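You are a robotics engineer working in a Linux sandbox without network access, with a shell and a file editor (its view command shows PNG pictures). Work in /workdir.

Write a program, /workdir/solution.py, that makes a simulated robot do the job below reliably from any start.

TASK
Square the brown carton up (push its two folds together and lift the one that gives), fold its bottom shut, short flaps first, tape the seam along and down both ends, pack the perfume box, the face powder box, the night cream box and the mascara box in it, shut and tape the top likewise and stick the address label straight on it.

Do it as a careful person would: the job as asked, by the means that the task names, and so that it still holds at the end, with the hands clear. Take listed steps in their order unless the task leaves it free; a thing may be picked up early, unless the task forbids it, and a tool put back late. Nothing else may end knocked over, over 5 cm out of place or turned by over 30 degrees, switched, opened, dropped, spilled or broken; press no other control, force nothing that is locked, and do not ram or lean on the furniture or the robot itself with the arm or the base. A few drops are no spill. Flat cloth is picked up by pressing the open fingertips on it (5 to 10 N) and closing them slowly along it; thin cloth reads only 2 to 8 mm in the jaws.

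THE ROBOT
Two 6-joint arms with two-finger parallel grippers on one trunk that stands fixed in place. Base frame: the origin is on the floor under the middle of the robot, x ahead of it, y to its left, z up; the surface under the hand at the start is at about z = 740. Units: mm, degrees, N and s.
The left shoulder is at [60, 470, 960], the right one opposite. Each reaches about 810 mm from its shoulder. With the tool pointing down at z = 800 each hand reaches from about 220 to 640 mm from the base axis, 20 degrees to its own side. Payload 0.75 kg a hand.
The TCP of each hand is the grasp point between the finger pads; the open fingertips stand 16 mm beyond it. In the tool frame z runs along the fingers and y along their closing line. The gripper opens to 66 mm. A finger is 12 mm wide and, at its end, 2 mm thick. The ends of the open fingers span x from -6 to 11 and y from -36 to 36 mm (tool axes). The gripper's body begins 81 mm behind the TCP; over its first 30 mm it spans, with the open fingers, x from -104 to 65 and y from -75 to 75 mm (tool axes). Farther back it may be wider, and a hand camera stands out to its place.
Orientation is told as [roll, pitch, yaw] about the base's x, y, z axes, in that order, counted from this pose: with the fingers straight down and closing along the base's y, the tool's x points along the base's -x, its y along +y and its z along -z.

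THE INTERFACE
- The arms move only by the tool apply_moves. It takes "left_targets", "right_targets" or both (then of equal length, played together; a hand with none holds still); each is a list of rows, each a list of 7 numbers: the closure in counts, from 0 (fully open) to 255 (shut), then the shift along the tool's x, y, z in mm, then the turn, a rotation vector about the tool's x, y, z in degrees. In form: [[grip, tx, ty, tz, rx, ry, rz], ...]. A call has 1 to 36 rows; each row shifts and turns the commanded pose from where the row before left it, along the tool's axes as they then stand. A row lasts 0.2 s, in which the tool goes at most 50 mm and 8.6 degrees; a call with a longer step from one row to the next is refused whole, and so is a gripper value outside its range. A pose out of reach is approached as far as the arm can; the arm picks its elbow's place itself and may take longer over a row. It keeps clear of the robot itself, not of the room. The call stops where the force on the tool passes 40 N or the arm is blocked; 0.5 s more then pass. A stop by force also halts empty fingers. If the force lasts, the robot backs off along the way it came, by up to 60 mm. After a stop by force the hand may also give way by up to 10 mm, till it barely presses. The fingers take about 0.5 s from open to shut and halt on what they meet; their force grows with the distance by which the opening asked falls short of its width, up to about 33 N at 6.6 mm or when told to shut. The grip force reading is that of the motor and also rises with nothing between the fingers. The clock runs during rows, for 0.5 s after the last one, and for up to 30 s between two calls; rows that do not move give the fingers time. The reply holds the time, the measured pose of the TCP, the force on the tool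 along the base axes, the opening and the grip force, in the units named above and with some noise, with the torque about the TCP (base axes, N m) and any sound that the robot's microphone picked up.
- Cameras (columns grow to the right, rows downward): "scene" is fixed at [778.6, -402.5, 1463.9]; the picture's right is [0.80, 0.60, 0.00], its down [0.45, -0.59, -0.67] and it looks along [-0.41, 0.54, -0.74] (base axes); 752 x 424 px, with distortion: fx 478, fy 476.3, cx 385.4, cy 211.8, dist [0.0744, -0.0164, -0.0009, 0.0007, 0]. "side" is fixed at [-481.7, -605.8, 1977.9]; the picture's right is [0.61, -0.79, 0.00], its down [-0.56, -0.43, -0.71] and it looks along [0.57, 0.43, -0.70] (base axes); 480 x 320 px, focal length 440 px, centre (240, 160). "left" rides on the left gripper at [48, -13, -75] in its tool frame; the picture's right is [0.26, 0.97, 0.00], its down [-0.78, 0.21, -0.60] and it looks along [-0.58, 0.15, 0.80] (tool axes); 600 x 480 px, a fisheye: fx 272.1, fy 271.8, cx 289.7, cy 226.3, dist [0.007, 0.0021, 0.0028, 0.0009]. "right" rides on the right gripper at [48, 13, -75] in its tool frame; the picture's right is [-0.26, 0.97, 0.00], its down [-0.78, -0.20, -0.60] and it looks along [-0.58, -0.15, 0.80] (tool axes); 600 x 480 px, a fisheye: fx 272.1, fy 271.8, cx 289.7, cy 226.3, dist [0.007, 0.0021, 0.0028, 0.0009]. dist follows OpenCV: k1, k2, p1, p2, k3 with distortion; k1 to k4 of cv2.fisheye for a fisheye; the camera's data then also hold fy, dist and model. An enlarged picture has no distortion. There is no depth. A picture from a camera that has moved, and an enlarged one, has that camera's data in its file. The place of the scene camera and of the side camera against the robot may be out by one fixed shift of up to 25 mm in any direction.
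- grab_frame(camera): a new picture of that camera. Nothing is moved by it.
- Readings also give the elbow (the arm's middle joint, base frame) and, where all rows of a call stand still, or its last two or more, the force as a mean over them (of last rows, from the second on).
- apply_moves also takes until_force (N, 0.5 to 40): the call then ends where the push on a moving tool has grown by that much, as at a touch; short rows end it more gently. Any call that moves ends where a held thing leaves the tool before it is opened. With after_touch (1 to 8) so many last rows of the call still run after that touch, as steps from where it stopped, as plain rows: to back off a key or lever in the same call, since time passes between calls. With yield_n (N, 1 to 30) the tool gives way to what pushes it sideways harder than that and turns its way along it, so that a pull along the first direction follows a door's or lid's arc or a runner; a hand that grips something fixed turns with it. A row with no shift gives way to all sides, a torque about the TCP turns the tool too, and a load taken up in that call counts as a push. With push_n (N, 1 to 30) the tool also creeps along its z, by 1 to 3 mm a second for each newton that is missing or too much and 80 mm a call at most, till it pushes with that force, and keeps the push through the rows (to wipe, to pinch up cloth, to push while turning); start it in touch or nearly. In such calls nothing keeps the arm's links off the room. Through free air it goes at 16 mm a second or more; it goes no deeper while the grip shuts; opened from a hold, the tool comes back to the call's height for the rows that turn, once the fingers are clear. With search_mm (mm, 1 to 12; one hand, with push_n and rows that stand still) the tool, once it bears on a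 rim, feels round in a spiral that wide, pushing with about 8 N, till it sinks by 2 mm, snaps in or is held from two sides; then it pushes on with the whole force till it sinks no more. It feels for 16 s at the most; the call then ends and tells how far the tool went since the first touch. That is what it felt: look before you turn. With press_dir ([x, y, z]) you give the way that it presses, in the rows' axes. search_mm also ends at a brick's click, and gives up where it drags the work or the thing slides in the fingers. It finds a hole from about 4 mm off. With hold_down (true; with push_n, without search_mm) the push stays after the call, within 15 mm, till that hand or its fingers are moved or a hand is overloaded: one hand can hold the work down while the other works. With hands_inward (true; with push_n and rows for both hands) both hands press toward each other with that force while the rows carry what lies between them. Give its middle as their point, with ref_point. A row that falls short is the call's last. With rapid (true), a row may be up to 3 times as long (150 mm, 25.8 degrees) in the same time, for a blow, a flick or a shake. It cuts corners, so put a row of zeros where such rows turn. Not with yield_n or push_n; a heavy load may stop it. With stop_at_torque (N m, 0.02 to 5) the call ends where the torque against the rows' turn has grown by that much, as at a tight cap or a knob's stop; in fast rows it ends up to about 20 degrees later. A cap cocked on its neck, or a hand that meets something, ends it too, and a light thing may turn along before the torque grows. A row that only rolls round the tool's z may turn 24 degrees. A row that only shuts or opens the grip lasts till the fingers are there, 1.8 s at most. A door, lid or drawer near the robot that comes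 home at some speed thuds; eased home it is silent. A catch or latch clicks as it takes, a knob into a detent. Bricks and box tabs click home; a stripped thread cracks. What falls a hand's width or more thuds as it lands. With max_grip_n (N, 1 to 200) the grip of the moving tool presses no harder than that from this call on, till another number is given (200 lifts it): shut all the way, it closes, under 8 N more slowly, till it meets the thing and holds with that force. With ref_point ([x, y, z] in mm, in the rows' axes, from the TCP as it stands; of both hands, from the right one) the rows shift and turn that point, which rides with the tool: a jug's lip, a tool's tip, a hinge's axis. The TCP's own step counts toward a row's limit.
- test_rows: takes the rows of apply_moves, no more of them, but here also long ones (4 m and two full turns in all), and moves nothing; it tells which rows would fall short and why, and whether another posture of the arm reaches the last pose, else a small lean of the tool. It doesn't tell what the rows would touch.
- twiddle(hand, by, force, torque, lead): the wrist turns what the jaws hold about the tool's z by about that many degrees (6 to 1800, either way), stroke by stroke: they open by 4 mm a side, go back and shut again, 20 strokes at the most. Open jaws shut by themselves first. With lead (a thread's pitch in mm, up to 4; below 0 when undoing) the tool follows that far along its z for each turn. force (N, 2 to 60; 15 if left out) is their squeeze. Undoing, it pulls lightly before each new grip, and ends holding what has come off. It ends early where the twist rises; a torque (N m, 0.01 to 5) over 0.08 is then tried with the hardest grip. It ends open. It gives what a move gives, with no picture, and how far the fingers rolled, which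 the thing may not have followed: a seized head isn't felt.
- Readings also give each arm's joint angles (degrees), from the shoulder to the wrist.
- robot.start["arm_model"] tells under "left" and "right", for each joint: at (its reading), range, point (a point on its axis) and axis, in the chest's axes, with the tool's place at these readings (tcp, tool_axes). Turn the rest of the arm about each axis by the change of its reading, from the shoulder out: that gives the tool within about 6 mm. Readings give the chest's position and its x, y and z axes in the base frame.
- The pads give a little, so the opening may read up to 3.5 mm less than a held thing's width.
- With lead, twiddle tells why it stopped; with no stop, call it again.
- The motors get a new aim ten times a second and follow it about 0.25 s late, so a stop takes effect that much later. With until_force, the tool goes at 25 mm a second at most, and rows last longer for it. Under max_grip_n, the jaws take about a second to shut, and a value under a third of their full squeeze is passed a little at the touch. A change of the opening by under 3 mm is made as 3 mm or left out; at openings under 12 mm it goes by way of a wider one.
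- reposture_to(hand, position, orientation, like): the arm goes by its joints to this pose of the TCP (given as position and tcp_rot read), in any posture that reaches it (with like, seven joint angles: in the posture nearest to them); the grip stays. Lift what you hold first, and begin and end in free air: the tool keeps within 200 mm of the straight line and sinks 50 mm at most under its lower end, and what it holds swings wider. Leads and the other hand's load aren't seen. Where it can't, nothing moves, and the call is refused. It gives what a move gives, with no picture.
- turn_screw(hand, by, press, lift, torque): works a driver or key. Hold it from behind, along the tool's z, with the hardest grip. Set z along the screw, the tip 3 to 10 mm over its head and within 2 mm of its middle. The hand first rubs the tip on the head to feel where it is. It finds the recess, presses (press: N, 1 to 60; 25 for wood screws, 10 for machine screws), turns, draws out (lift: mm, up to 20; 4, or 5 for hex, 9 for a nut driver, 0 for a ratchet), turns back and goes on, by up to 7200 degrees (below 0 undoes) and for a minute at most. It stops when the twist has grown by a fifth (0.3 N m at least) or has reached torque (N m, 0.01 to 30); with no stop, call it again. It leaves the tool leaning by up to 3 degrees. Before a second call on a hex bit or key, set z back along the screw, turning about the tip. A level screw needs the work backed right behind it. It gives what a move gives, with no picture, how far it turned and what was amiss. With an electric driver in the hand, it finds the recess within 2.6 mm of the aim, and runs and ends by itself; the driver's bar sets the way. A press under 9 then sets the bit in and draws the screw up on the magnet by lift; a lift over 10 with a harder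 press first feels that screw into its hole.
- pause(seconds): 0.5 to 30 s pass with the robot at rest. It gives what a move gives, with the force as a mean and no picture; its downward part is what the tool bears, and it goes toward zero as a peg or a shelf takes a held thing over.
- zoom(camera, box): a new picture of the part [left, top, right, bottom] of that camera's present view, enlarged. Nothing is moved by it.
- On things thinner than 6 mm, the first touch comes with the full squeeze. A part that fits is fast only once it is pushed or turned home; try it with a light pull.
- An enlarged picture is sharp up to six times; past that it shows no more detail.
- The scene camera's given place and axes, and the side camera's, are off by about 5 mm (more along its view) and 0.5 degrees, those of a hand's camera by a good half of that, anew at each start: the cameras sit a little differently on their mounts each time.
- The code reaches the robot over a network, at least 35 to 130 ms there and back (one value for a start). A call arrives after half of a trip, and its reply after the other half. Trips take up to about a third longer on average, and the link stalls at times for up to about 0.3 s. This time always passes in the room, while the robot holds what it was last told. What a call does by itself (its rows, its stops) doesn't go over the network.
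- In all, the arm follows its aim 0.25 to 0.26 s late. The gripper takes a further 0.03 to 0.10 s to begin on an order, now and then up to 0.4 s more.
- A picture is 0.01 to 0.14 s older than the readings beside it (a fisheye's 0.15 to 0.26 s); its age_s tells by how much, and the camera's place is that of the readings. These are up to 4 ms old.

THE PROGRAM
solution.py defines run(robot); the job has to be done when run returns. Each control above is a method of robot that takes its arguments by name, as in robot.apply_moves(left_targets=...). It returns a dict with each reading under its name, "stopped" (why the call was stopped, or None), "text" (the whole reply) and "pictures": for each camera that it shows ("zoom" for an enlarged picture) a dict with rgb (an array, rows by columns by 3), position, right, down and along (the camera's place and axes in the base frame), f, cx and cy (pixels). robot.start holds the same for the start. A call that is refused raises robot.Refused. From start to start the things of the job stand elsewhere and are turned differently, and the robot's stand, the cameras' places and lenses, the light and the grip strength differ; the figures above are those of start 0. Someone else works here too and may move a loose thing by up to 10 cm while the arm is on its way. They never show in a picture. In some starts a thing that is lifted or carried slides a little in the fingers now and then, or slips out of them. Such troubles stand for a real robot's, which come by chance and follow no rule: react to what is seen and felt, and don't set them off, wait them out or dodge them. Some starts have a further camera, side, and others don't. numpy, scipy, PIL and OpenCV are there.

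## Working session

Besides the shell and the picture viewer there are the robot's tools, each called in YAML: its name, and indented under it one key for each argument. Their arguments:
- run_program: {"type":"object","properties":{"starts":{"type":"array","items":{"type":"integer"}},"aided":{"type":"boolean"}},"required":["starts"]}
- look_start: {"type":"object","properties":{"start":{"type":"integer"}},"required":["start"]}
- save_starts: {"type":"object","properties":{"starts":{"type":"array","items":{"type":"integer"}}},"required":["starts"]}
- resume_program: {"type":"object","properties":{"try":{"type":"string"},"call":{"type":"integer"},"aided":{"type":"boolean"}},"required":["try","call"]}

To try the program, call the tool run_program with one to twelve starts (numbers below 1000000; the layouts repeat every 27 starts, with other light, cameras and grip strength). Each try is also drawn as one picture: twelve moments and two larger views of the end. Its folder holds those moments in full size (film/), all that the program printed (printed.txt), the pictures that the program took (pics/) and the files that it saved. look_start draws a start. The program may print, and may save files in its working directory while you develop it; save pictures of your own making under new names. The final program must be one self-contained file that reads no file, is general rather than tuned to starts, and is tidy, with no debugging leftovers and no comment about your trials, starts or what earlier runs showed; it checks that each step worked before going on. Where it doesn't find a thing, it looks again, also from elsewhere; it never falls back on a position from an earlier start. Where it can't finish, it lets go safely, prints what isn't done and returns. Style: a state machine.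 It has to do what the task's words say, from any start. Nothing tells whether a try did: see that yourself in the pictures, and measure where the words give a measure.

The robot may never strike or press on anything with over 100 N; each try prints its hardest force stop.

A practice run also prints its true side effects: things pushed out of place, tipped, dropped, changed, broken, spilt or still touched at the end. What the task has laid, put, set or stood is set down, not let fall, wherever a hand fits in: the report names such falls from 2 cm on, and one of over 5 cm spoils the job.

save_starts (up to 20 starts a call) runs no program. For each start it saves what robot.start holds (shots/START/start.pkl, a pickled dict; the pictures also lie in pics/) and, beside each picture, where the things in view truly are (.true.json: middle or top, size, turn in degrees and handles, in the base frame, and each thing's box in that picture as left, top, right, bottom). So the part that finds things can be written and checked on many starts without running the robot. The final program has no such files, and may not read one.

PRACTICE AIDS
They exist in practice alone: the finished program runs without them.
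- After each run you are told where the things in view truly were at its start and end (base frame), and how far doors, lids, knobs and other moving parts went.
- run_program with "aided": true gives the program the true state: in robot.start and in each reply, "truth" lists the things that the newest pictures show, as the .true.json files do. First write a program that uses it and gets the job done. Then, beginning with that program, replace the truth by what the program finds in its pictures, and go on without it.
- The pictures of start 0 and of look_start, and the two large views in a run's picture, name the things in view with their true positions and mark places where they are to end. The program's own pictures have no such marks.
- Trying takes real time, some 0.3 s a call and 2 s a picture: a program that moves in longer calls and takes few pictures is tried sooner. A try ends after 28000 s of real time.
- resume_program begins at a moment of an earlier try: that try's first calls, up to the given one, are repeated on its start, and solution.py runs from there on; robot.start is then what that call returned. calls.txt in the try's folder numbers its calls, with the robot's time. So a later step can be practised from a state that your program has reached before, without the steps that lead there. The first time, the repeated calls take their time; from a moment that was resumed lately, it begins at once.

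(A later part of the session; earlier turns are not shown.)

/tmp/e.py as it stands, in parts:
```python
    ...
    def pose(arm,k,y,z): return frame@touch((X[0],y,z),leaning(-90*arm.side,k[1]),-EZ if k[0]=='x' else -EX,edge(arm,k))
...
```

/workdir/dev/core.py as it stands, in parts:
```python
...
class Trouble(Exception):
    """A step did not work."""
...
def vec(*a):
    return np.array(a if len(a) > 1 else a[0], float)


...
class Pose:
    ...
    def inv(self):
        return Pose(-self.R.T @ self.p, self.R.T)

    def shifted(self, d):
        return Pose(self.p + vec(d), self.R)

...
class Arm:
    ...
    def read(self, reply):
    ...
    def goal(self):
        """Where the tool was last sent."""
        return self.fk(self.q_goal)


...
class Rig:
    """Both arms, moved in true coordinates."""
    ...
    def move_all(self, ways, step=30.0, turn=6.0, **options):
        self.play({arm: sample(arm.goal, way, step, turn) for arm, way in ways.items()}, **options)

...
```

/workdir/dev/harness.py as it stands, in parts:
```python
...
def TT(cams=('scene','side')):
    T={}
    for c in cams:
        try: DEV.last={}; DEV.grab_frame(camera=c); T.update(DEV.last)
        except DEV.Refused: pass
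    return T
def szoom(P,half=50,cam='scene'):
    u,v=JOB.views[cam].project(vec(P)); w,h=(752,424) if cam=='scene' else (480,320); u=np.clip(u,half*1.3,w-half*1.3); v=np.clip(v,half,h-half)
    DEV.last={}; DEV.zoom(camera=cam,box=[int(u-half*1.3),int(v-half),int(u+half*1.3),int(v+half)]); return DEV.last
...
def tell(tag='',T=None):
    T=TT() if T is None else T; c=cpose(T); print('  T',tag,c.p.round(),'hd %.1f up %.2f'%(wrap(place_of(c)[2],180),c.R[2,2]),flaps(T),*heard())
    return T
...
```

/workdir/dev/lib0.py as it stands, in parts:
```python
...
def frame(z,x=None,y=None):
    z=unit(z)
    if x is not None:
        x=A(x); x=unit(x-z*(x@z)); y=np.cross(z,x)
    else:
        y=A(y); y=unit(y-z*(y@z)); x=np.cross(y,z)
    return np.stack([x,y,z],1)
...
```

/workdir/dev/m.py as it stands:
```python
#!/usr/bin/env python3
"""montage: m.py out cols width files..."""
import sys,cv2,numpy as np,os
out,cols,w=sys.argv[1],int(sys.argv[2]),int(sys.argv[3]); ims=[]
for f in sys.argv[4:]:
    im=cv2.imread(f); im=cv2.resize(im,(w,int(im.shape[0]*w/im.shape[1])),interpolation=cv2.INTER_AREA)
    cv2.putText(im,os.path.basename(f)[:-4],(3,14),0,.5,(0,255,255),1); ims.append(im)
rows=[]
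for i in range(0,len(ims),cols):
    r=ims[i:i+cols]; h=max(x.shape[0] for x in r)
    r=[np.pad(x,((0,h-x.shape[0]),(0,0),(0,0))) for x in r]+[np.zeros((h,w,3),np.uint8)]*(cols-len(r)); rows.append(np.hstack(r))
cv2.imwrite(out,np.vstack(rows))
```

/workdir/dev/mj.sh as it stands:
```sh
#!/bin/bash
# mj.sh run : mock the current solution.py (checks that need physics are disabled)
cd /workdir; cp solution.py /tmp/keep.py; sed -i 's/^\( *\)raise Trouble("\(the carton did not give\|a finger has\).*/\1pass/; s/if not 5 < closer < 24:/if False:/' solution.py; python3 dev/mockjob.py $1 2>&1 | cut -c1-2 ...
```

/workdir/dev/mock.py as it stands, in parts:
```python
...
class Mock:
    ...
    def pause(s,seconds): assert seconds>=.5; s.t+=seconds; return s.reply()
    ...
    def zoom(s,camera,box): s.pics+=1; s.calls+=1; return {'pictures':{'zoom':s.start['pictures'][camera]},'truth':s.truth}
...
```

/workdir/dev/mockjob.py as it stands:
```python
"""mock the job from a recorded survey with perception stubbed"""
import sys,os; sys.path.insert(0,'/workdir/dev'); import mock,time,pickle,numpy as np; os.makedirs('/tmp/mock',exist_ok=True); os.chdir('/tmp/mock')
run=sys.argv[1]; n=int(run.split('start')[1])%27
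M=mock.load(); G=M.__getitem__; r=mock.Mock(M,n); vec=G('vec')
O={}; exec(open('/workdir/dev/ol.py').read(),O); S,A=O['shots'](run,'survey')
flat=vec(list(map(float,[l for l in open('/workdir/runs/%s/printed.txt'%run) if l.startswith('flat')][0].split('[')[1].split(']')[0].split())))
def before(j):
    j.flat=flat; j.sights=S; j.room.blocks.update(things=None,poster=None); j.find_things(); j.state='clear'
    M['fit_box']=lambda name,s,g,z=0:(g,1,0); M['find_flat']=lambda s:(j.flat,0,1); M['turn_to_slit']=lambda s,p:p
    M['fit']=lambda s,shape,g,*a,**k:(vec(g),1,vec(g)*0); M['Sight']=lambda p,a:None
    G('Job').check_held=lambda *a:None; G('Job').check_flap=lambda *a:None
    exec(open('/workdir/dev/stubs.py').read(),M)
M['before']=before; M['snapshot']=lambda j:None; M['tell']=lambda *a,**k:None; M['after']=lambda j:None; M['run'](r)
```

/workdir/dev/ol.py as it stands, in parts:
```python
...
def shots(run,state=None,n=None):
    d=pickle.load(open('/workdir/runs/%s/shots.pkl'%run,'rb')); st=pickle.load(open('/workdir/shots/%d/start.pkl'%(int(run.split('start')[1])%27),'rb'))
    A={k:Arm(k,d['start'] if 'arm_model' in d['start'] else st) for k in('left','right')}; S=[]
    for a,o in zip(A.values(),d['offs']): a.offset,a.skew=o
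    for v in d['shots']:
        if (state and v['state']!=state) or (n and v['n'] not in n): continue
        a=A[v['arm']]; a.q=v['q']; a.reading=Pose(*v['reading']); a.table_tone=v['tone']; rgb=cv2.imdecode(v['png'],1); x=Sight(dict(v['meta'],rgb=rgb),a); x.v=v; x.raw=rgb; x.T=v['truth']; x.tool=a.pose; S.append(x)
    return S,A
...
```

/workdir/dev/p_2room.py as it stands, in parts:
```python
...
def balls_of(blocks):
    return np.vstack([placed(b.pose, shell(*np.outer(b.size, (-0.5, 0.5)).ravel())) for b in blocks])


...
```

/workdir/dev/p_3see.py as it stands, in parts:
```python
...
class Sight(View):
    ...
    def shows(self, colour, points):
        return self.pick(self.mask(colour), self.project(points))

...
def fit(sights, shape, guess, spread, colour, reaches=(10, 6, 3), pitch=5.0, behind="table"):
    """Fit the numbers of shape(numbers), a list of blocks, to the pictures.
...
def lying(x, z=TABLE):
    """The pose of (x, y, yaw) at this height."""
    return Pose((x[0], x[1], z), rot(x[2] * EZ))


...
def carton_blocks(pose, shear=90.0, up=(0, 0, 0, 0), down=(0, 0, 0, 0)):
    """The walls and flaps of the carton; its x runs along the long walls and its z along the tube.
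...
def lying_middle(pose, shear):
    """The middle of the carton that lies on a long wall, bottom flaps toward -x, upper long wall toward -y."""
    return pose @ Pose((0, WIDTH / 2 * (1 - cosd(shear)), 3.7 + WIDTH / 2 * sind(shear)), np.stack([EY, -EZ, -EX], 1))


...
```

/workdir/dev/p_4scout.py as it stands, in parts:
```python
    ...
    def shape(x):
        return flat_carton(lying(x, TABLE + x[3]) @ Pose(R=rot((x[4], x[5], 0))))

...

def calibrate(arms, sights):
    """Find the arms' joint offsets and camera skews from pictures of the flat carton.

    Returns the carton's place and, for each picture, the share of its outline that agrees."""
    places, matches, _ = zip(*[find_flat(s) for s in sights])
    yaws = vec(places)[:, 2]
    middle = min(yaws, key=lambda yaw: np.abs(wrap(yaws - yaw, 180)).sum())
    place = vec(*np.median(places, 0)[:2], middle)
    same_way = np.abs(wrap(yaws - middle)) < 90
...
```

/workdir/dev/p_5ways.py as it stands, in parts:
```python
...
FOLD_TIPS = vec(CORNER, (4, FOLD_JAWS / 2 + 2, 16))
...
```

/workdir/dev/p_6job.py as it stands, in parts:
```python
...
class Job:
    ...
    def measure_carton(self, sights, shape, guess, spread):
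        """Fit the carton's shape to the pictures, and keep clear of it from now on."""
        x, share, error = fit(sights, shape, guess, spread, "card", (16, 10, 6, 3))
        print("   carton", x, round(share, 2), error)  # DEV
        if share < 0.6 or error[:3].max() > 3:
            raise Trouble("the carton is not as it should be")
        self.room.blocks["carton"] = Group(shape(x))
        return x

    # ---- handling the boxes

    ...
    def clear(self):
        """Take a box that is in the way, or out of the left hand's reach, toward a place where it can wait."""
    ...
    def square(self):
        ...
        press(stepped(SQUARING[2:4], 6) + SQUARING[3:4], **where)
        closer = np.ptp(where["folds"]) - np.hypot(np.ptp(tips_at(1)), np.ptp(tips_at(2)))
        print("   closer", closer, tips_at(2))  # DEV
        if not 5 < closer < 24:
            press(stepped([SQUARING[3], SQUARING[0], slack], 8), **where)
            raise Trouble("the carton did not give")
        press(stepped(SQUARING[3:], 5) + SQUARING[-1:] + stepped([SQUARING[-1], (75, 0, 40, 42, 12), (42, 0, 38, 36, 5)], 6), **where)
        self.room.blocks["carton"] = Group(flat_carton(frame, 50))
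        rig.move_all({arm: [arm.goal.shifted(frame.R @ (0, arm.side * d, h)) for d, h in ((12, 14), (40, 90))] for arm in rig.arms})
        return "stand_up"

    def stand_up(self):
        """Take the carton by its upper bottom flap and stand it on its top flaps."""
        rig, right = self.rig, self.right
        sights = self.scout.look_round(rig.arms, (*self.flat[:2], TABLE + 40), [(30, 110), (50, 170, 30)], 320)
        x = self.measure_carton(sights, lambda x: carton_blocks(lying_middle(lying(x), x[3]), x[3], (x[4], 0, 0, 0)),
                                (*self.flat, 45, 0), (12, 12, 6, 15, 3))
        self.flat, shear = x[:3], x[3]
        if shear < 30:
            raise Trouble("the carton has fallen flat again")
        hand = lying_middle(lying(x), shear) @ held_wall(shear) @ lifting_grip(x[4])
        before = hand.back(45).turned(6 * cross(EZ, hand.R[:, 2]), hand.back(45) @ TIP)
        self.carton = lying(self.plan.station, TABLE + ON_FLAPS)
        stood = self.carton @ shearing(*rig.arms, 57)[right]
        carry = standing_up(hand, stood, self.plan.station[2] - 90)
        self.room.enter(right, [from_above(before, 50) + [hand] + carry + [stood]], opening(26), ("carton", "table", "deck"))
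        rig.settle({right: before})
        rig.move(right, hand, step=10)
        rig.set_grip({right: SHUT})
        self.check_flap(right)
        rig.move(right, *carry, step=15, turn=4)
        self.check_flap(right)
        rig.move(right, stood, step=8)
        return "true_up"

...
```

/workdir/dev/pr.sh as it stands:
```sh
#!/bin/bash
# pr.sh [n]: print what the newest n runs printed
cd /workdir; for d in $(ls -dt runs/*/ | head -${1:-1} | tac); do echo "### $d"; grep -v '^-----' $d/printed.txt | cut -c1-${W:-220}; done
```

View /tmp/a.png

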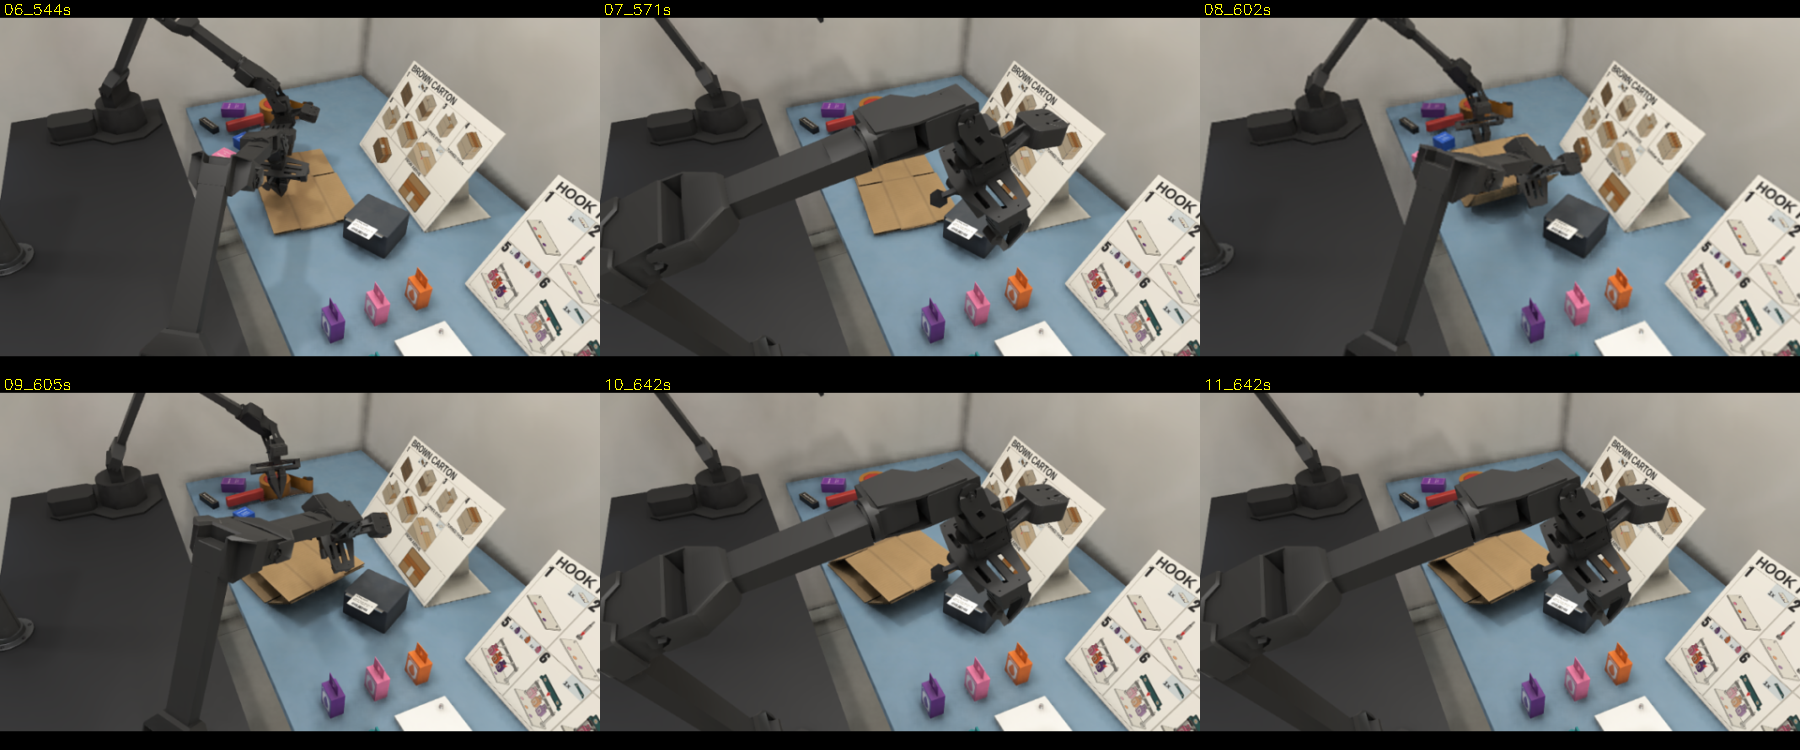

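```bash
cd /workdir; grep -n '' runs/087_start6/calls.txt | sed -n '1,3p' | cut -c1-150; grep -E '^ *(30[89]|31[0-2]|32[5-7])' runs/087_start6/calls.txt | cut -c1-120
cat > /tmp/e.txt <<'EOF'
END='stand_up'
def before(j):
    j.troubles.clear()
    play=Rig.play
    def p(self,tracks,grips=None,pushes=None,free=False,**o):
        n=max(len(t) for t in tracks.values())
        if len(tracks)==2 and pushes and n>30 and isinstance(pushes[j.left],list):
            for i in range(0,n,5):
                play(self,{a:t[i:i+5] for a,t in tracks.items()},grips,{a:t[i:i+5] for a,t in pushes.items()},free,**o)
                fr=lying(j.flat)
                print('   ',i+5,*[((fr.inv()@a.pose@tip).round(),(fr.inv()@a.goal@tip).round(),a.force.round()) for a,tip in zip(j.rig.arms,FOLD_TIPS)]); DEV.last={}; T=szoom(fr.p+(0,0,50),70); tell('',TT()|T)
        else: play(self,tracks,grips,pushes,free,**o)
    Rig.play=p
def after(j):
    global END
    if j.troubles.total(): END=j.state
    tell()
EOF
dev/mk.sh < /tmp/e.txt; cat dev/mk.sh
```

```text
1:1 2.6 s apply_moves
2:2 6.6 s apply_moves
3:3 8.6 s apply_moves
308 564.5 s apply_moves
309 565.5 s pause
310 565.5 s grab_frame
311 569.8 s apply_moves
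312 571.3 s pause
325 601.6 s apply_moves
326 602.6 s apply_moves
327 603.9 s apply_moves
#!/bin/bash
# mk.sh < experiment : builds solution.py from the parts, the harness and stdin
cd /workdir; cat dev/core.py $(ls dev/p_*.py 2>/dev/null) dev/harness.py - > solution.py; python3 -m py_compile solution.py
```

resume_program:
  try: "087_start6"
  call: 312
  aided: true

```text
start 6: the program ran to its end; ended at 609 s after 46 calls; force stops 0; side effects: none; picture: runs/088_start6/film.png
truly, at the start (base frame, mm): brown carton middle [414.0, 111.0, 742.0], turned -11.0 degrees; perfume box middle [448.0, 323.0, 757.0], turned 32.0 degrees; brown carton inside top [406.0, 72.0, 813.0], turned -11.0 degrees; face powder box middle [319.0, -188.0, 752.0], turned -19.0 degrees; night cream box middle [650.0, 291.0, 758.0], turned -28.0 degrees; mascara box middle [366.0, -92.0, 751.0], turned 139.0 degrees; address label middle [512.0, -186.0, 815.0], turned -61.0 degrees; brown carton left top flap middle [400.0, 193.0, 748.0], turned to 0.0 degrees (shut 90.0, open 0.0); brown carton front top flap middle [430.0, 191.0, 742.0], turned to 0.0 degrees (shut 90.0, open 0.0); brown carton left wall middle [385.0, 117.0, 748.0], turned to 2.0 degrees (shut 90.0, open 0.0); brown carton left bottom flap middle [369.0, 41.0, 748.0], turned to 0.0 degrees (shut 90.0, open 0.0); brown carton front bottom flap middle [398.0, 31.0, 742.0], turned to 0.0 degrees (shut 90.0, open 0.0); brown carton back top flap middle [567.0, 163.0, 751.0], turned to 0.0 degrees (shut 90.0, open 0.0); brown carton back wall middle [551.0, 83.0, 751.0], turned to 178.0 degrees (shut 90.0, open 0.0); brown carton back bottom flap middle [535.0, 4.0, 751.0], turned to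 0.0 degrees (shut 90.0, open 0.0); red tape gun middle [507.0, 484.0, 769.0], turned 6.0 degrees
truly, at the end (base frame, mm): brown carton middle [410.0, 104.0, 742.0], turned -76.0 degrees; perfume box middle [415.0, 573.0, 757.0], turned 65.0 degrees; brown carton inside top [371.0, 94.0, 813.0], turned -76.0 degrees; face powder box middle [310.0, 311.0, 752.0], turned 120.0 degrees; night cream box middle [388.0, 361.0, 758.0], turned 21.0 degrees; mascara box middle [312.0, 513.0, 751.0], turned -161.0 degrees; address label middle [512.0, -187.0, 815.0], turned -61.0 degrees; brown carton back wall middle [436.0, 0.0, 835.0], turned to 140.1 degrees (shut 90.0, open 0.0); brown carton left top flap middle [473.0, 169.0, 790.0], turned to 0.3 degrees (shut 90.0, open 0.0); brown carton right wall middle [448.0, -46.0, 787.0], turned to 39.9 degrees (shut 90.0, open 0.0); brown carton back bottom flap middle [357.0, -20.0, 835.0], turned to 0.5 degrees (shut 90.0, open 0.0); brown carton back top flap middle [515.0, 20.0, 836.0], turned to -0.2 degrees (shut 90.0, open 0.0); brown carton right bottom flap middle [373.0, -65.0, 787.0], turned to -0.1 degrees (shut 90.0, open 0.0); brown carton right top flap middle [523.0, -27.0, 787.0], turned to 0.1 degrees (shut 90.0, open 0.0); brown carton left wall middle [398.0, 150.0, 790.0], turned to 39.9 degrees (shut 90.0, open 0.0); label feeder middle [567.0, -156.0, 777.0], turned -61.0 degrees
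truly, parts that move: brown carton left top flap turns from 90 (shut) to 0 (open) degrees: 0 at the start, 0 to 0.4 on the way, 0.3 at the end; brown carton front top flap turns from 90 (shut) to 0 (open) degrees: 0 at the start, 0 to 0.3 on the way, 0.3 at the end; brown carton left wall turns from 90 (shut) to 0 (open) degrees: 2 at the start, 2 to 105.4 on the way, 39.9 at the end; brown carton left bottom flap turns from 90 (shut) to 0 (open) degrees: 0 at the start, 0 to 0.4 on the way, 0.3 at the end; brown carton front bottom flap turns from 90 (shut) to 0 (open) degrees: 0 at the start, 0 to 0 on the way, 0 at the end; brown carton back top flap turns from 90 (shut) to 0 (open) degrees: 0 at the start, -0.3 to 0 on the way, -0.2 at the end; brown carton back wall turns from 90 (shut) to 0 (open) degrees: 178 at the start, 74.6 to 178 on the way, 140.1 at the end; brown carton back bottom flap turns from 90 (shut) to 0 (open) degrees: 0 at the start, 0 to 0.8 on the way, 0.5 at the end
 rb=0 rt=0 rw=60
    40 (array([  1., 164.,   7.]), array([  0., 164.,   6.]), array([0., 0., 6.])) (array([  11., -147.,   95.]), array([  -0., -138.,   93.]), array([ 4., -2.,  3.]))
  T  [468.  96. 787.] hd -87.7 up 0.04 bb=0 bt=0 bw=140 ft=0 lb=0 lt=0 lw=40 rb=0 rt=0 rw=40
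  T  [425.  43. 786.] hd -75.6 up -0.03 bb=0 bt=0 bw=140 lt=0 lw=40 rb=0 rt=0 rw=40
== end at stand_up (call 356, 609 s)
------------------------------------------------------------------------------------------------------------------------------------------------------------------------------------------------------------------------------------------------------------------------------------------------------------------------------------------------------------------------------------------------------------------------------------------------------------------------------------------------------------------------------------------------------------------------------------------------------------------------------------------------------------------------------------------------------------------------------------------------------------------------------------------------------------------------------------------------------------------------------------------------------------------------------------------------------------------------------------------------------------------------------------------------------------------------------------------------------------------------------------------------------------------------------------------------------------------------------------------------------------------------------------------------------------------------------------------------------------------------------------------------------------------------------------------------------------------------------------------------------------------------------------------------------------------------------------------------------------------------------------------------------------------------------------------------------------------------------------------------------------------------------------------------------------------------------------------------------------------------------------------------------------------------------------------------------------------------------------------------------------------------------------------------------------------------------------------------------------------------------------------------------------------------------------
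```

```bash
cd /workdir; W=200 dev/pr.sh 1; python3 dev/m.py /tmp/a.png 4 450 $(ls runs/088_start6/pics/*zoom*.png | tail -8)
```

```text
### runs/088_start6/
restored (np.float64(0.59257891305153), '/workdir/runs/087_start6/snap_310.key', 310, 571.3)
== square (call 310, 571 s)
   enter left 0 [ 15.  33.  94.  29.  53. -98.] [   7.   45.   95.   58.   56. -129.] 18
   enter right 0 [34. 36. 93. 47. 37.  5.] [46. 53. 50. 34. 47. 35.] -1
   met 7 {'rests': array([4.2, 8.4]), 'folds': array([ 164., -178.])} [ 163.6 -177. ] [4.4 8.9]
   16 -1.596357363872869 [ 4.3 36.3]
   closer 8.768410658192693 [ 5.1 72.1]
    5 (array([  1., 165.,   7.]), array([ -0., 164.,   6.]), array([-1.,  8.,  9.])) (array([  10., -139.,  101.]), array([  -0., -134.,   98.]), array([ -4., -11.,   5.]))
  T  [467. 104. 794.] hd -89.7 up 0.00 bt=0 bw=136 ft=0 lb=0 lt=0 lw=44 rb=0 rt=0 rw=44
    10 (array([  1., 166.,   7.]), array([  0., 164.,   7.]), array([2., 5., 6.])) (array([   8., -104.,  128.]), array([  -0., -105.,  115.]), array([-5., -8.,  8.]))
  T  [468. 120. 807.] hd -88.5 up 0.01 bb=0 bt=0 bw=117 ft=0 lb=0 lt=0 lw=63 rb=0 rt=0 rw=63
    15 (array([  1., 166.,   7.]), array([  0., 164.,   7.]), array([0., 3., 6.])) (array([  4., -70., 141.]), array([ -0., -74., 126.]), array([-5., -6.,  8.]))
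  T  [468. 138. 815.] hd -89.1 up -0.00 bb=0 bt=0 bw=101 ft=0 lb=0 lt=0 lw=79 rb=0 rt=0 rw=79
    20 (array([  1., 166.,   7.]), array([  0., 164.,   7.]), array([1., 3., 5.])) (array([  1., -37., 145.]), array([ -0., -41., 131.]), array([-4., -5.,  6.]))
  T  [468. 156. 817.] hd -89.5 up -0.00 bb=0 bt=0 bw=87 ft=0 lb=0 lt=0 lw=93 rb=0 rt=0 rw=93
    25 (array([  0., 163.,   8.]), array([ -0., 164.,   7.]), array([-4.,  2.,  7.])) (array([ -1.,  -9., 140.]), array([ -0., -12., 129.]), array([-5., -6.,  4.]))
  T  [469. 168. 811.] hd -89.6 up 0.00 bb=0 bt=0 bw=75 ft=0 lb=0 lt=0 lw=105 rb=0 rt=0 rw=105
    30 (array([  1., 162.,   7.]), array([ -0., 164.,   7.]), array([4., 0., 3.])) (array([  4., -52., 144.]), array([ -0., -53., 131.]), array([4., 3., 7.]))
  T  [469. 145. 814.] hd -89.0 up -0.00 bb=0 bt=0 bw=92 ft=0 lb=0 lt=0 lw=88 rb=0 rt=0 rw=88
    35 (array([  1., 162.,   7.]), array([  0., 164.,   7.]), array([ 5., -2.,  2.])) (array([  11., -113.,  126.]), array([  -0., -108.,  114.]), array([ 2., -2.,  7.]))
  T  [469. 113. 804.] hd -87.9 up 0.01 bb=0 bt=0 bw=120 ft=0 lb=0 lt=0 lw=60 rb=0 rt=0 rw=60
    40 (array([  1., 164.,   7.]), array([  0., 164.,   6.]), array([0., 0., 6.])) (array([  11., -147.,   95.]), array([  -0., -138.,   93.]), array([ 4., -2.,  3.]))
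  T  [468.  96. 787.] hd -87.7 up 0.04 bb=0 bt=0 bw=140 ft=0 lb=0 lt=0 lw=40 rb=0 rt=0 rw=40
  T  [425.  43. 786.] hd -75.6 up -0.03 bb=0 bt=0 bw=140 lt=0 lw=40 rb=0 rt=0 rw=40
== end at stand_up (call 356, 609 s)
```

View /tmp/a.png

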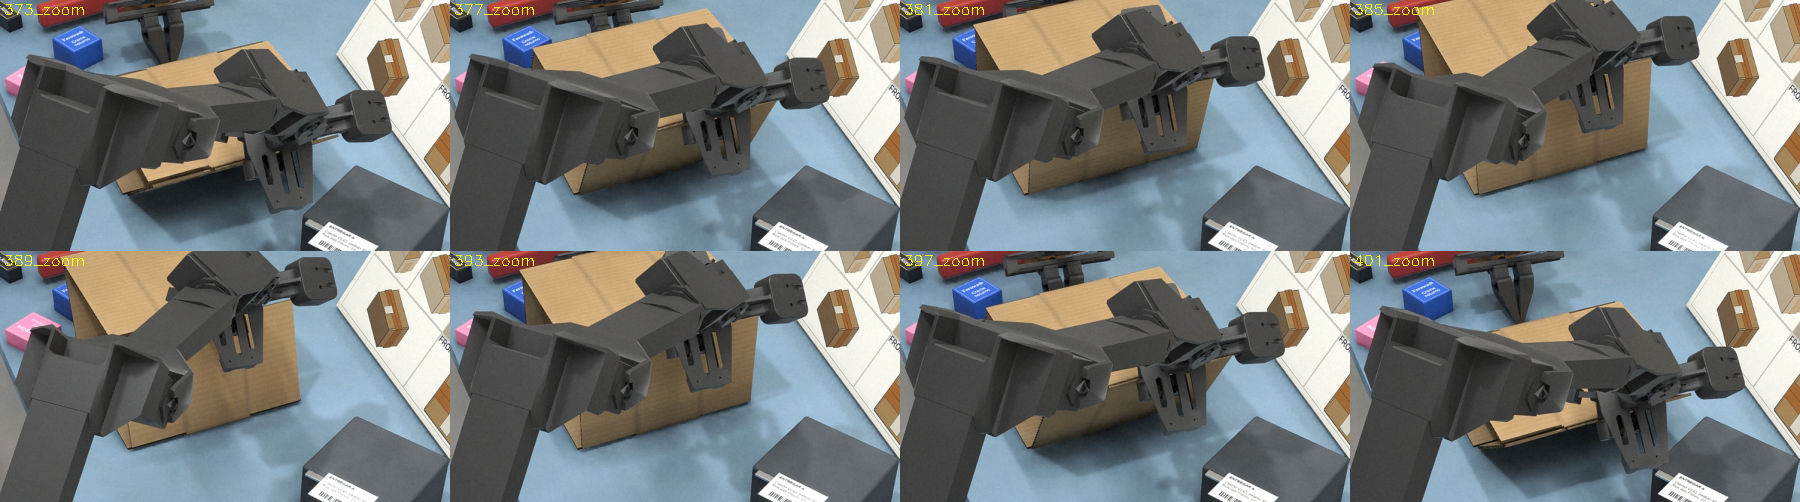

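```bash
cd /workdir; python3 - <<'EOF'
import re
s=open('dev/p_6job.py').read()
s=s.replace("""        rig.move_all({arm: [arm.goal.shifted(frame.R @ (0, arm.side * d, h)) for d, h in ((12, 14), (40, 90))] for arm in rig.arms})
""","""        rig.move_all({left: [left.goal.shifted(frame.R @ (0, 10, 6))], right: [right.goal.shifted(frame.R @ (0, -25, -3))]}, 5)
        tell()  # DEV
        rig.move_all({arm: [arm.goal.shifted(frame.R @ (0, 25 * arm.side, 80))] for arm in rig.arms})
""")
s=s.replace("""        x = self.measure_carton(sights, lambda x: carton_blocks(lying_middle(lying(x), x[3]), x[3], (x[4], 0, 0, 0)),
                                (*self.flat, 45, 0), (12, 12, 6, 15, 3))
""","""        x = self.measure_carton(sights, lambda x: carton_blocks(lying_middle(lying(x), x[3]), x[3], (x[4], 0, 0, 0)),
                                (*self.flat, 42, 0), (12, 12, 6, 15, 3))
""")
s=s.replace("""        x, share, error = fit(sights, shape, guess, spread, "card", (16, 10, 6, 3))
        print("   carton", x, round(share, 2), error)  # DEV
        if share < 0.6 or error[:3].max() > 3:
            raise Trouble("the carton is not as it should be")
""","""        x, share, error = fit(sights, shape, guess, spread, "card", (16, 10, 6, 3))
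        print("   carton", x, round(share, 2), error)  # DEV
        if share < 0.75:
            x, share, error = fit(sights, shape, search_carton(sights, shape, guess), spread, "card", (16, 10, 6, 3))
            print("   carton searched", x, round(share, 2), error)  # DEV
        if share < 0.6 or error[:3].max() > 3:
            raise Trouble("the carton is not as it should be")
""")
open('dev/p_6job.py','w').write(s)
s=open('dev/p_4scout.py').read()
s=s.replace('''def calibrate(arms, sights):''','''def search_carton(sights, shape, guess):
    """The numbers for a shape of the carton, moved and turned to where the pictures show card and no table."""
    x = vec(guess)
    points = lying(x).inv() @ balls_of(shape(x))[::3, :3]

    def worth(place):
        there = lying(place) @ points
        return sum(np.mean(s.shows("card", there) - 4 * s.shows("table", there)) for s in sights)

    for pitch in (24.0, 8.0, 3.0):
        x[:3] = max((x[:3] + vec(step) * (pitch, pitch, pitch / 3) for step in product(range(-5, 6), repeat=3)
                     if pitch > 20 or np.abs(step).max() < 3), key=worth)
    return x


def calibrate(arms, sights):''')
open('dev/p_4scout.py','w').write(s)
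EOF
cat dev/offjob.py | head -40; sed -n 1,40p dev/ol.py
```

```text
"""offline job from a recorded survey: job=offjob('073_start6')"""
exec(open('/workdir/dev/ol.py').read())
def offjob(run):
    S,A=shots(run,'survey')
    class RB: start=pickle.load(open('/workdir/shots/%d/start.pkl'%(int(run.split('start')[1])%27),'rb'))
    j=Job(RB)
    for a in j.rig.arms: a.offset,a.skew=A[a.name].offset,A[a.name].skew; a.q_goal=PARK.copy()
    for s in S: s.place()
    j.flat=vec(list(map(float,[l for l in open('/workdir/runs/%s/printed.txt'%run) if l.startswith('flat')][0].split('[')[1].split(']')[0].split())))
    j.sights=S; j.room.blocks.update(things=None,poster=None); j.find_things(); return j
def topview(j,extra=()):
    P=level((150,-500),(650,1250),2.,TABLE+10); im=np.full(P.shape[:2]+(3,),200,np.uint8); im[P[...,0]<j.plan.edge]=120
    for n,b in j.room.blocks.items():
        if n!='table': im[(b.distance(P.reshape(-1,3))<0).reshape(P.shape[:2])]={'carton':(90,150,200),'gun':(0,0,200),'feeder':(40,40,40),'clutter':(0,120,0)}.get(n,(200,0,200))
    px=lambda p:tuple(np.int32((vec(p[:2])-(150,-500))/2)[::-1].tolist())
    for b in j.plan.busy:
        if b[2]-b[3]<TABLE+45: cv2.circle(im,px(b),0,(255,0,0),-1)
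    for x,(a,b) in [(j.plan.station,(100,70)),(j.plan.square,(116,170))]+list(extra): cv2.polylines(im,[np.int32([px(lying(x)@(u*a,v*b,0)) for u,v in((1,1),(1,-1),(-1,-1),(-1,1))])],True,(0,255,255),1)
    return im[::-1,::-1].copy()
"""offline: exec this, then S,A=shots('073_start12')"""
import pickle,sys,glob,time,json
exec(open('/workdir/dev/core.py').read())
for f in sorted(glob.glob('/workdir/dev/p_*.py')): exec(open(f).read())
np.set_printoptions(precision=1,suppress=True,linewidth=200)
def shots(run,state=None,n=None):
    d=pickle.load(open('/workdir/runs/%s/shots.pkl'%run,'rb')); st=pickle.load(open('/workdir/shots/%d/start.pkl'%(int(run.split('start')[1])%27),'rb'))
    A={k:Arm(k,d['start'] if 'arm_model' in d['start'] else st) for k in('left','right')}; S=[]
    for a,o in zip(A.values(),d['offs']): a.offset,a.skew=o
    for v in d['shots']:
        if (state and v['state']!=state) or (n and v['n'] not in n): continue
        a=A[v['arm']]; a.q=v['q']; a.reading=Pose(*v['reading']); a.table_tone=v['tone']; rgb=cv2.imdecode(v['png'],1); x=Sight(dict(v['meta'],rgb=rgb),a); x.v=v; x.raw=rgb; x.T=v['truth']; x.tool=a.pose; S.append(x)
    return S,A
def alltruth(S):
    T={}
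    for s in S: T.update(s.T)
    return T
def overlay(s,blocks,m=None,k=1.5):
    im=cv2.resize(s.raw[...,::-1],None,fx=k,fy=k,interpolation=cv2.INTER_CUBIC); a,b,t,_=s.rim(blocks,3); c=corners(blocks)
    for p in s.project(c[a]+t*(c[b]-c[a])): cv2.circle(im,tuple(np.int32((p+.5)*k-.5)),1,(255,255,0),-1)
    if m is not None:
        for p in m.pixels: cv2.circle(im,tuple(np.int32((p+.5)*k-.5)),1,(0,255,0),-1)
    cv2.putText(im,str(s.v['n']),(3,14),0,.5,(0,255,255),1)
    return im
def ortho(v,F,u0,u1,v0,v1,S=3,step=20):
    u,w=np.meshgrid(np.arange(u0*S,u1*S)/S,np.arange(v1*S,v0*S,-1)/S)
    im=v.pick(v.raw,v.project(F@np.stack([u,w,0*u],-1)))[...,::-1].copy()
    for a in range(u0,u1,step): cv2.line(im,((a-u0)*S,0),((a-u0)*S,9999),(255,255,0),1); cv2.putText(im,str(a),((a-u0)*S,14),0,.35,(255,255,255))
    for a in range(v0,v1,step): cv2.line(im,(0,(v1-a)*S),(9999,(v1-a)*S),(255,255,0),1); cv2.putText(im,str(a),(4,(v1-a)*S),0,.35,(255,255,255))
    return im
def sheet(ims,cols,name='/workdir/v/a.png'):
    h,w=max(i.shape[0] for i in ims),max(i.shape[1] for i in ims); ims=[np.pad(i,((0,h-i.shape[0]),(0,w-i.shape[1]),(0,0))) for i in ims]; ims+=[0*ims[0]]*(-len(ims)%cols)
    cv2.imwrite(name,np.vstack([np.hstack(ims[i:i+cols]) for i in range(0,len(ims),cols)]))
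```

```bash
cd /workdir; cat > /tmp/t.py <<'EOF'
exec(open('/workdir/dev/ol.py').read())
S,A=shots('087_start6','stand_up')
shape=lambda x: carton_blocks(lying_middle(lying(x), x[3]), x[3], (x[4], 0, 0, 0))
t=time.time(); g=search_carton(S,shape,(470,90,-6,42,0)); print(g,time.time()-t)
print(fit(S,shape,g,(12,12,6,15,3),'card',(16,10,6,3)),time.time()-t)
EOF
python3 /tmp/t.py; (echo "END='fold_short_flaps'"; cat dev/std.txt) | dev/mk.sh; dev/mj.sh 073_start6 2>&1 | tail -12
```

```text
[438.   23.   10.7  42.    0. ] 0.5468297004699707
(array([431. ,  27.6,  14.2,  38. ,   0.2]), np.float64(0.9602169981916817), array([0.3, 0.3, 0.1, 0.2, 0.7])) 0.7371563911437988
   enter left 0 [  13.   36.   87.   27.   59. -102.] [   6.   49.   86.   53.   63. -127.] 25
   enter right 0 [36. 36. 92. 46. 34. 11.] [47. 57. 43. 30. 47. 43.] 10
   met 3 {'rests': array([4.3, 9.2]), 'folds': array([ 166., -176.])} [ 166.  -176.1] [4.2 9.1]
   16 -3.0914060561201495 [ 4.2 42.8]
   closer 11.307370764098323 [ 4.9 74.3]
== stand_up (call 166, 312 s)
   carton [480. 105. -10.  42.   0.] 1 [ 0.  0. -0.  0.  0.]
   enter right 0 [  70.   35.  115. -148.   58.   74.] [ 73.  23.  93. -63.  43.  90.] 150
== true_up (call 190, 370 s)
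   enter left 0 [  34.   25.   65.   -0.   91. -122.] [  44.   20.   83.   -0.   77. -112.] 191
== end at fold_short_flaps (call 198, 391 s)
--------------------------------------------------------------------------------------------------------------------------------------------------------------------------------------------------------
```

resume_program:
  try: "087_start6"
  call: 312
  aided: true

```text
start 6: the program ran to its end; ended at 663 s after 51 calls; force stops 0; side effects: none; picture: runs/089_start6/film.png
truly, at the start (base frame, mm): brown carton middle [414.0, 111.0, 742.0], turned -11.0 degrees; perfume box middle [448.0, 323.0, 757.0], turned 32.0 degrees; brown carton inside top [406.0, 72.0, 813.0], turned -11.0 degrees; face powder box middle [319.0, -188.0, 752.0], turned -19.0 degrees; night cream box middle [650.0, 291.0, 758.0], turned -28.0 degrees; mascara box middle [366.0, -92.0, 751.0], turned 139.0 degrees; address label middle [512.0, -186.0, 815.0], turned -61.0 degrees; brown carton left top flap middle [400.0, 193.0, 748.0], turned to 0.0 degrees (shut 90.0, open 0.0); brown carton front top flap middle [430.0, 191.0, 742.0], turned to 0.0 degrees (shut 90.0, open 0.0); brown carton left wall middle [385.0, 117.0, 748.0], turned to 2.0 degrees (shut 90.0, open 0.0); brown carton left bottom flap middle [369.0, 41.0, 748.0], turned to 0.0 degrees (shut 90.0, open 0.0); brown carton front bottom flap middle [398.0, 31.0, 742.0], turned to 0.0 degrees (shut 90.0, open 0.0); brown carton back top flap middle [567.0, 163.0, 751.0], turned to 0.0 degrees (shut 90.0, open 0.0); brown carton back wall middle [551.0, 83.0, 751.0], turned to 178.0 degrees (shut 90.0, open 0.0); brown carton back bottom flap middle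 [535.0, 4.0, 751.0], turned to 0.0 degrees (shut 90.0, open 0.0); red tape gun middle [507.0, 484.0, 769.0], turned 6.0 degrees
truly, at the end (base frame, mm): brown carton middle [420.0, 142.0, 742.0], turned -75.0 degrees; perfume box middle [415.0, 573.0, 757.0], turned 65.0 degrees; brown carton inside top [382.0, 132.0, 813.0], turned -75.0 degrees; face powder box middle [310.0, 311.0, 752.0], turned 120.0 degrees; night cream box middle [388.0, 361.0, 758.0], turned 21.0 degrees; mascara box middle [312.0, 513.0, 751.0], turned -161.0 degrees; address label middle [512.0, -187.0, 815.0], turned -61.0 degrees; brown carton right bottom flap middle [386.0, -35.0, 775.0], turned to -0.1 degrees (shut 90.0, open 0.0); brown carton back bottom flap middle [372.0, 2.0, 810.0], turned to 1.0 degrees (shut 90.0, open 0.0); brown carton right wall middle [461.0, -15.0, 775.0], turned to 27.8 degrees (shut 90.0, open 0.0); brown carton back wall middle [451.0, 23.0, 811.0], turned to 152.2 degrees (shut 90.0, open 0.0); brown carton right top flap middle [536.0, 4.0, 775.0], turned to 0.1 degrees (shut 90.0, open 0.0); brown carton back top flap middle [530.0, 43.0, 811.0], turned to -0.3 degrees (shut 90.0, open 0.0); label feeder middle [567.0, -156.0, 777.0], turned -61.0 degrees; brown carton front bottom flap middle [341.0, 122.0, 742.0], turned to 0.2 degrees (shut 90.0, open 0.0); purple sponge pack middle [355.0, -360.0, 785.0], turned -90.0 degrees
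truly, parts that move: brown carton left top flap turns from 90 (shut) to 0 (open) degrees: 0 at the start, 0 to 0.3 on the way, 0.2 at the end; brown carton front top flap turns from 90 (shut) to 0 (open) degrees: 0 at the start, 0 to 0.7 on the way, 0.6 at the end; brown carton left wall turns from 90 (shut) to 0 (open) degrees: 2 at the start, 2 to 51.1 on the way, 37.8 at the end; brown carton left bottom flap turns from 90 (shut) to 0 (open) degrees: 0 at the start, 0 to 0.3 on the way, 0.2 at the end; brown carton front bottom flap turns from 90 (shut) to 0 (open) degrees: 0 at the start, 0 to 0.2 on the way, 0.2 at the end; brown carton back top flap turns from 90 (shut) to 0 (open) degrees: 0 at the start, -0.3 to 0 on the way, -0.3 at the end; brown carton back wall turns from 90 (shut) to 0 (open) degrees: 178 at the start, 128.9 to 178 on the way, 152.2 at the end; brown carton back bottom flap turns from 90 (shut) to 0 (open) degrees: 0 at the start, 0 to 1 on the way, 1 at the end
carton [468.8  88.8  -4.7  29.1   0. ] 0.02 [8.9 6.9 2.  3.  3. ]
   carton searched [415.2  30.5  17.1  37.8   0.4] 0.96 [0.3 0.3 0.2 0.2 0.8]
   enter right 0 [ 39.  28. 140. -32. -74. -84.] [ 70.  19. 100. 114. -36. -90.] 58
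   flap 0.0
stand_up: the flap is not in the right hand
  T  [440.  73. 795.] hd -79.0 up -0.02 bb=1 bt=0 bw=152 fb=0 rb=0 rt=0 rw=28
== end at stand_up (call 361, 663 s)
------------------------------------------------------------------------------------------------------------------------------------------------------------------------------------------------------------------------------------------------------------------------------------------------------------------------------------------------------------------------------------------------------------------------------------------------------------------------------------------------------------------------------------------------------------------------------------------------------------------------------------------------------------------------------------------------------------------------------------------------------------------------------------------------------------------------------------------------------------------------------------------------------------------------------------------------------------------------------------------------------------------------------------------------------------------------------------------------------------------------------------------------------------------------------------------------------------------------------------------------------------------------------------------------------------------------------------------------------------------------------------------------------------------------------------------------------------------------------------------------------------------------------------------------------------------------------------------------------------------------------------------------------------------------------------------------------------------------------------------------------------------------------------------------------------------------------------------------------------------------------------------------------------------------------------------------------------------------------------------------------------------------------------------------------------------------------------------------------------------------------------------------------------------------------------
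```

```bash
cd /workdir; W=200 dev/pr.sh 1 | head -14; python3 dev/m.py /tmp/a.png 4 450 runs/089_start6/film/*.png; ls runs/089_start6/film
```

```text
### runs/089_start6/
restored (np.float64(0.59257891305153), '/workdir/runs/087_start6/snap_310.key', 310, 571.3)
== square (call 310, 571 s)
   enter left 0 [ 15.  33.  94.  29.  53. -98.] [   7.   45.   95.   58.   56. -129.] 18
   enter right 0 [34. 36. 93. 47. 37.  5.] [46. 53. 50. 34. 47. 35.] -1
   met 9 {'rests': array([4.3, 8.4]), 'folds': array([ 164.1, -177.9])} [ 164.2 -176.2] [4.5 9.2]
   16 -1.8636874485495696 [ 4.6 36.4]
   closer 9.091653688033148 [ 5.1 71.8]
  T  [432.  83. 785.] hd -80.6 up -0.01 bb=0 bt=0 bw=146 ft=1 lt=0 lw=34 rb=0 rt=0 rw=34
  T  [414.  39. 784.] hd -73.4 up -0.04 bb=0 bt=0 bw=142 lt=0 lw=38 rb=0 rt=0 rw=38
== stand_up (call 331, 608 s)
   carton [468.8  88.8  -4.7  29.1   0. ] 0.02 [8.9 6.9 2.  3.  3. ]
   carton searched [415.2  30.5  17.1  37.8   0.4] 0.96 [0.3 0.3 0.2 0.2 0.8]
   enter right 0 [ 39.  28. 140. -32. -74. -84.] [ 70.  19. 100. 114. -36. -90.] 58
00_570s.png
01_603s.png
02_603s.png
03_606s.png
04_606s.png
05_608s.png
06_608s.png
07_644s.png
08_644s.png
09_663s.png
10_663s.png
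11_663s.png
```

View /tmp/a.png

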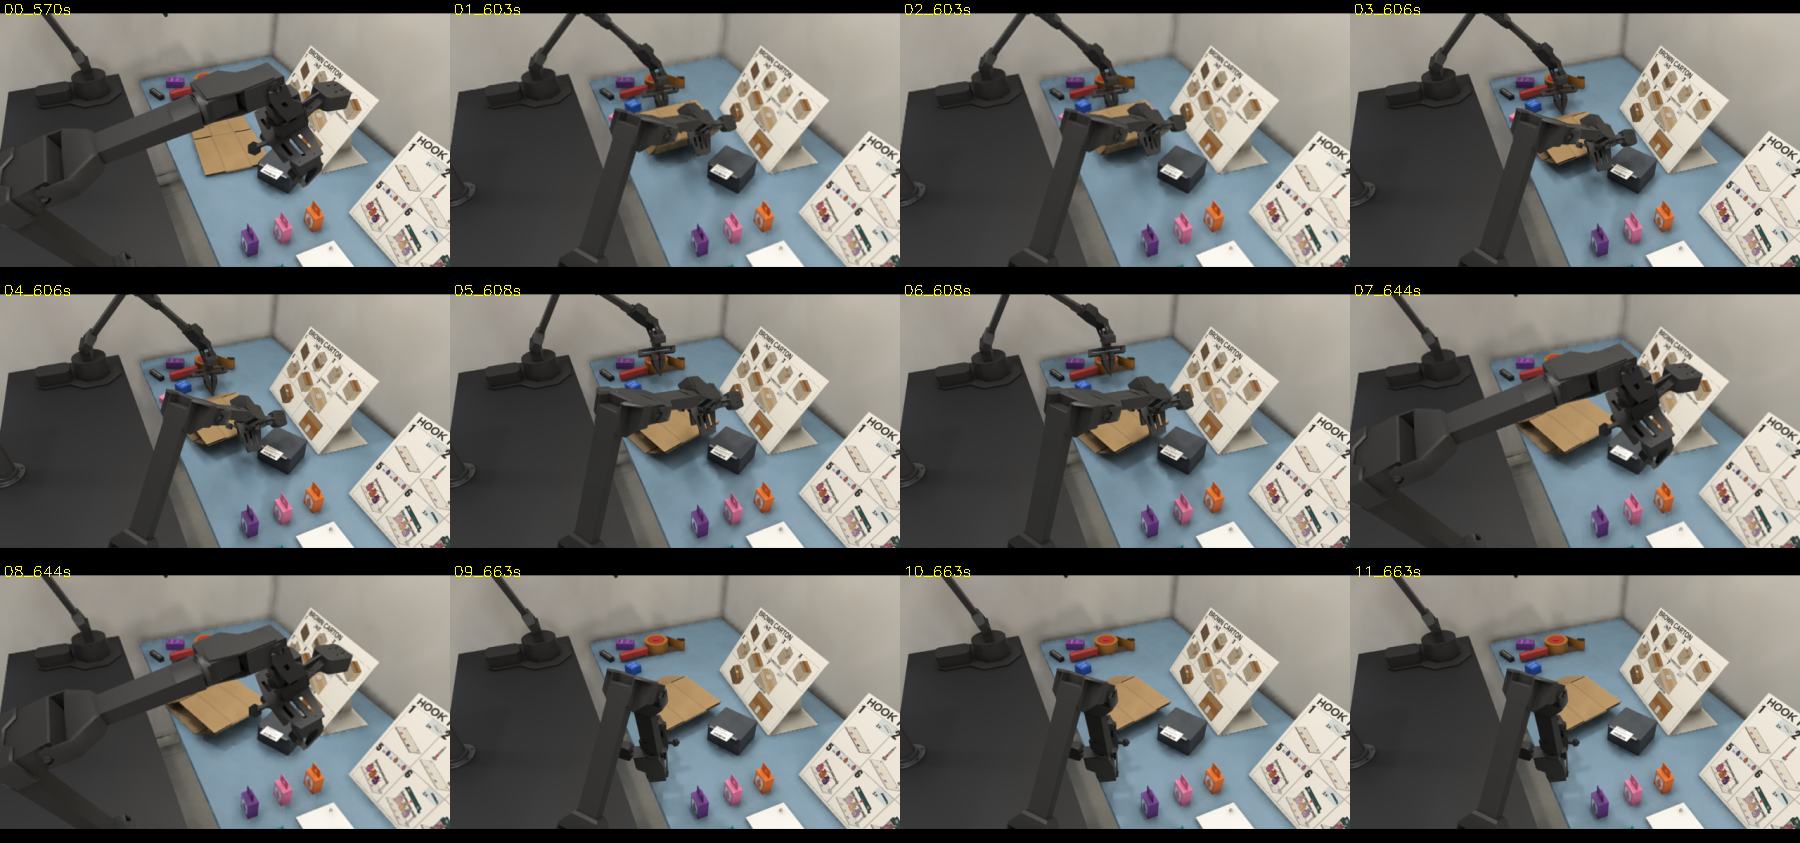

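```bash
cd /workdir; cat > /tmp/e.txt <<'EOF'
END='stand_up'
def before(j):
    j.troubles.clear()
    ma=Rig.move_all
    def m(self,ways,step=30.,*a,**o):
        if step==5:
            fr=lying(j.flat)
            for k in range(4):
                print('   ',*[((fr.inv()@a.pose@tip).round(),a.force.round()) for a,tip in zip(j.rig.arms,FOLD_TIPS)]); DEV.pause(seconds=.5)
                DEV.zoom(camera='right',box=[180,140,420,340]); tell('',TT())
                ma(self,{j.right:[j.right.goal.shifted(fr.R@(0,-9,0))]},3)
        else: ma(self,ways,step,*a,**o)
    Rig.move_all=m
def after(j):
    global END
    if j.troubles.total(): END=j.state
    tell()
EOF
dev/mk.sh < /tmp/e.txt
```

```text
(no output)
```

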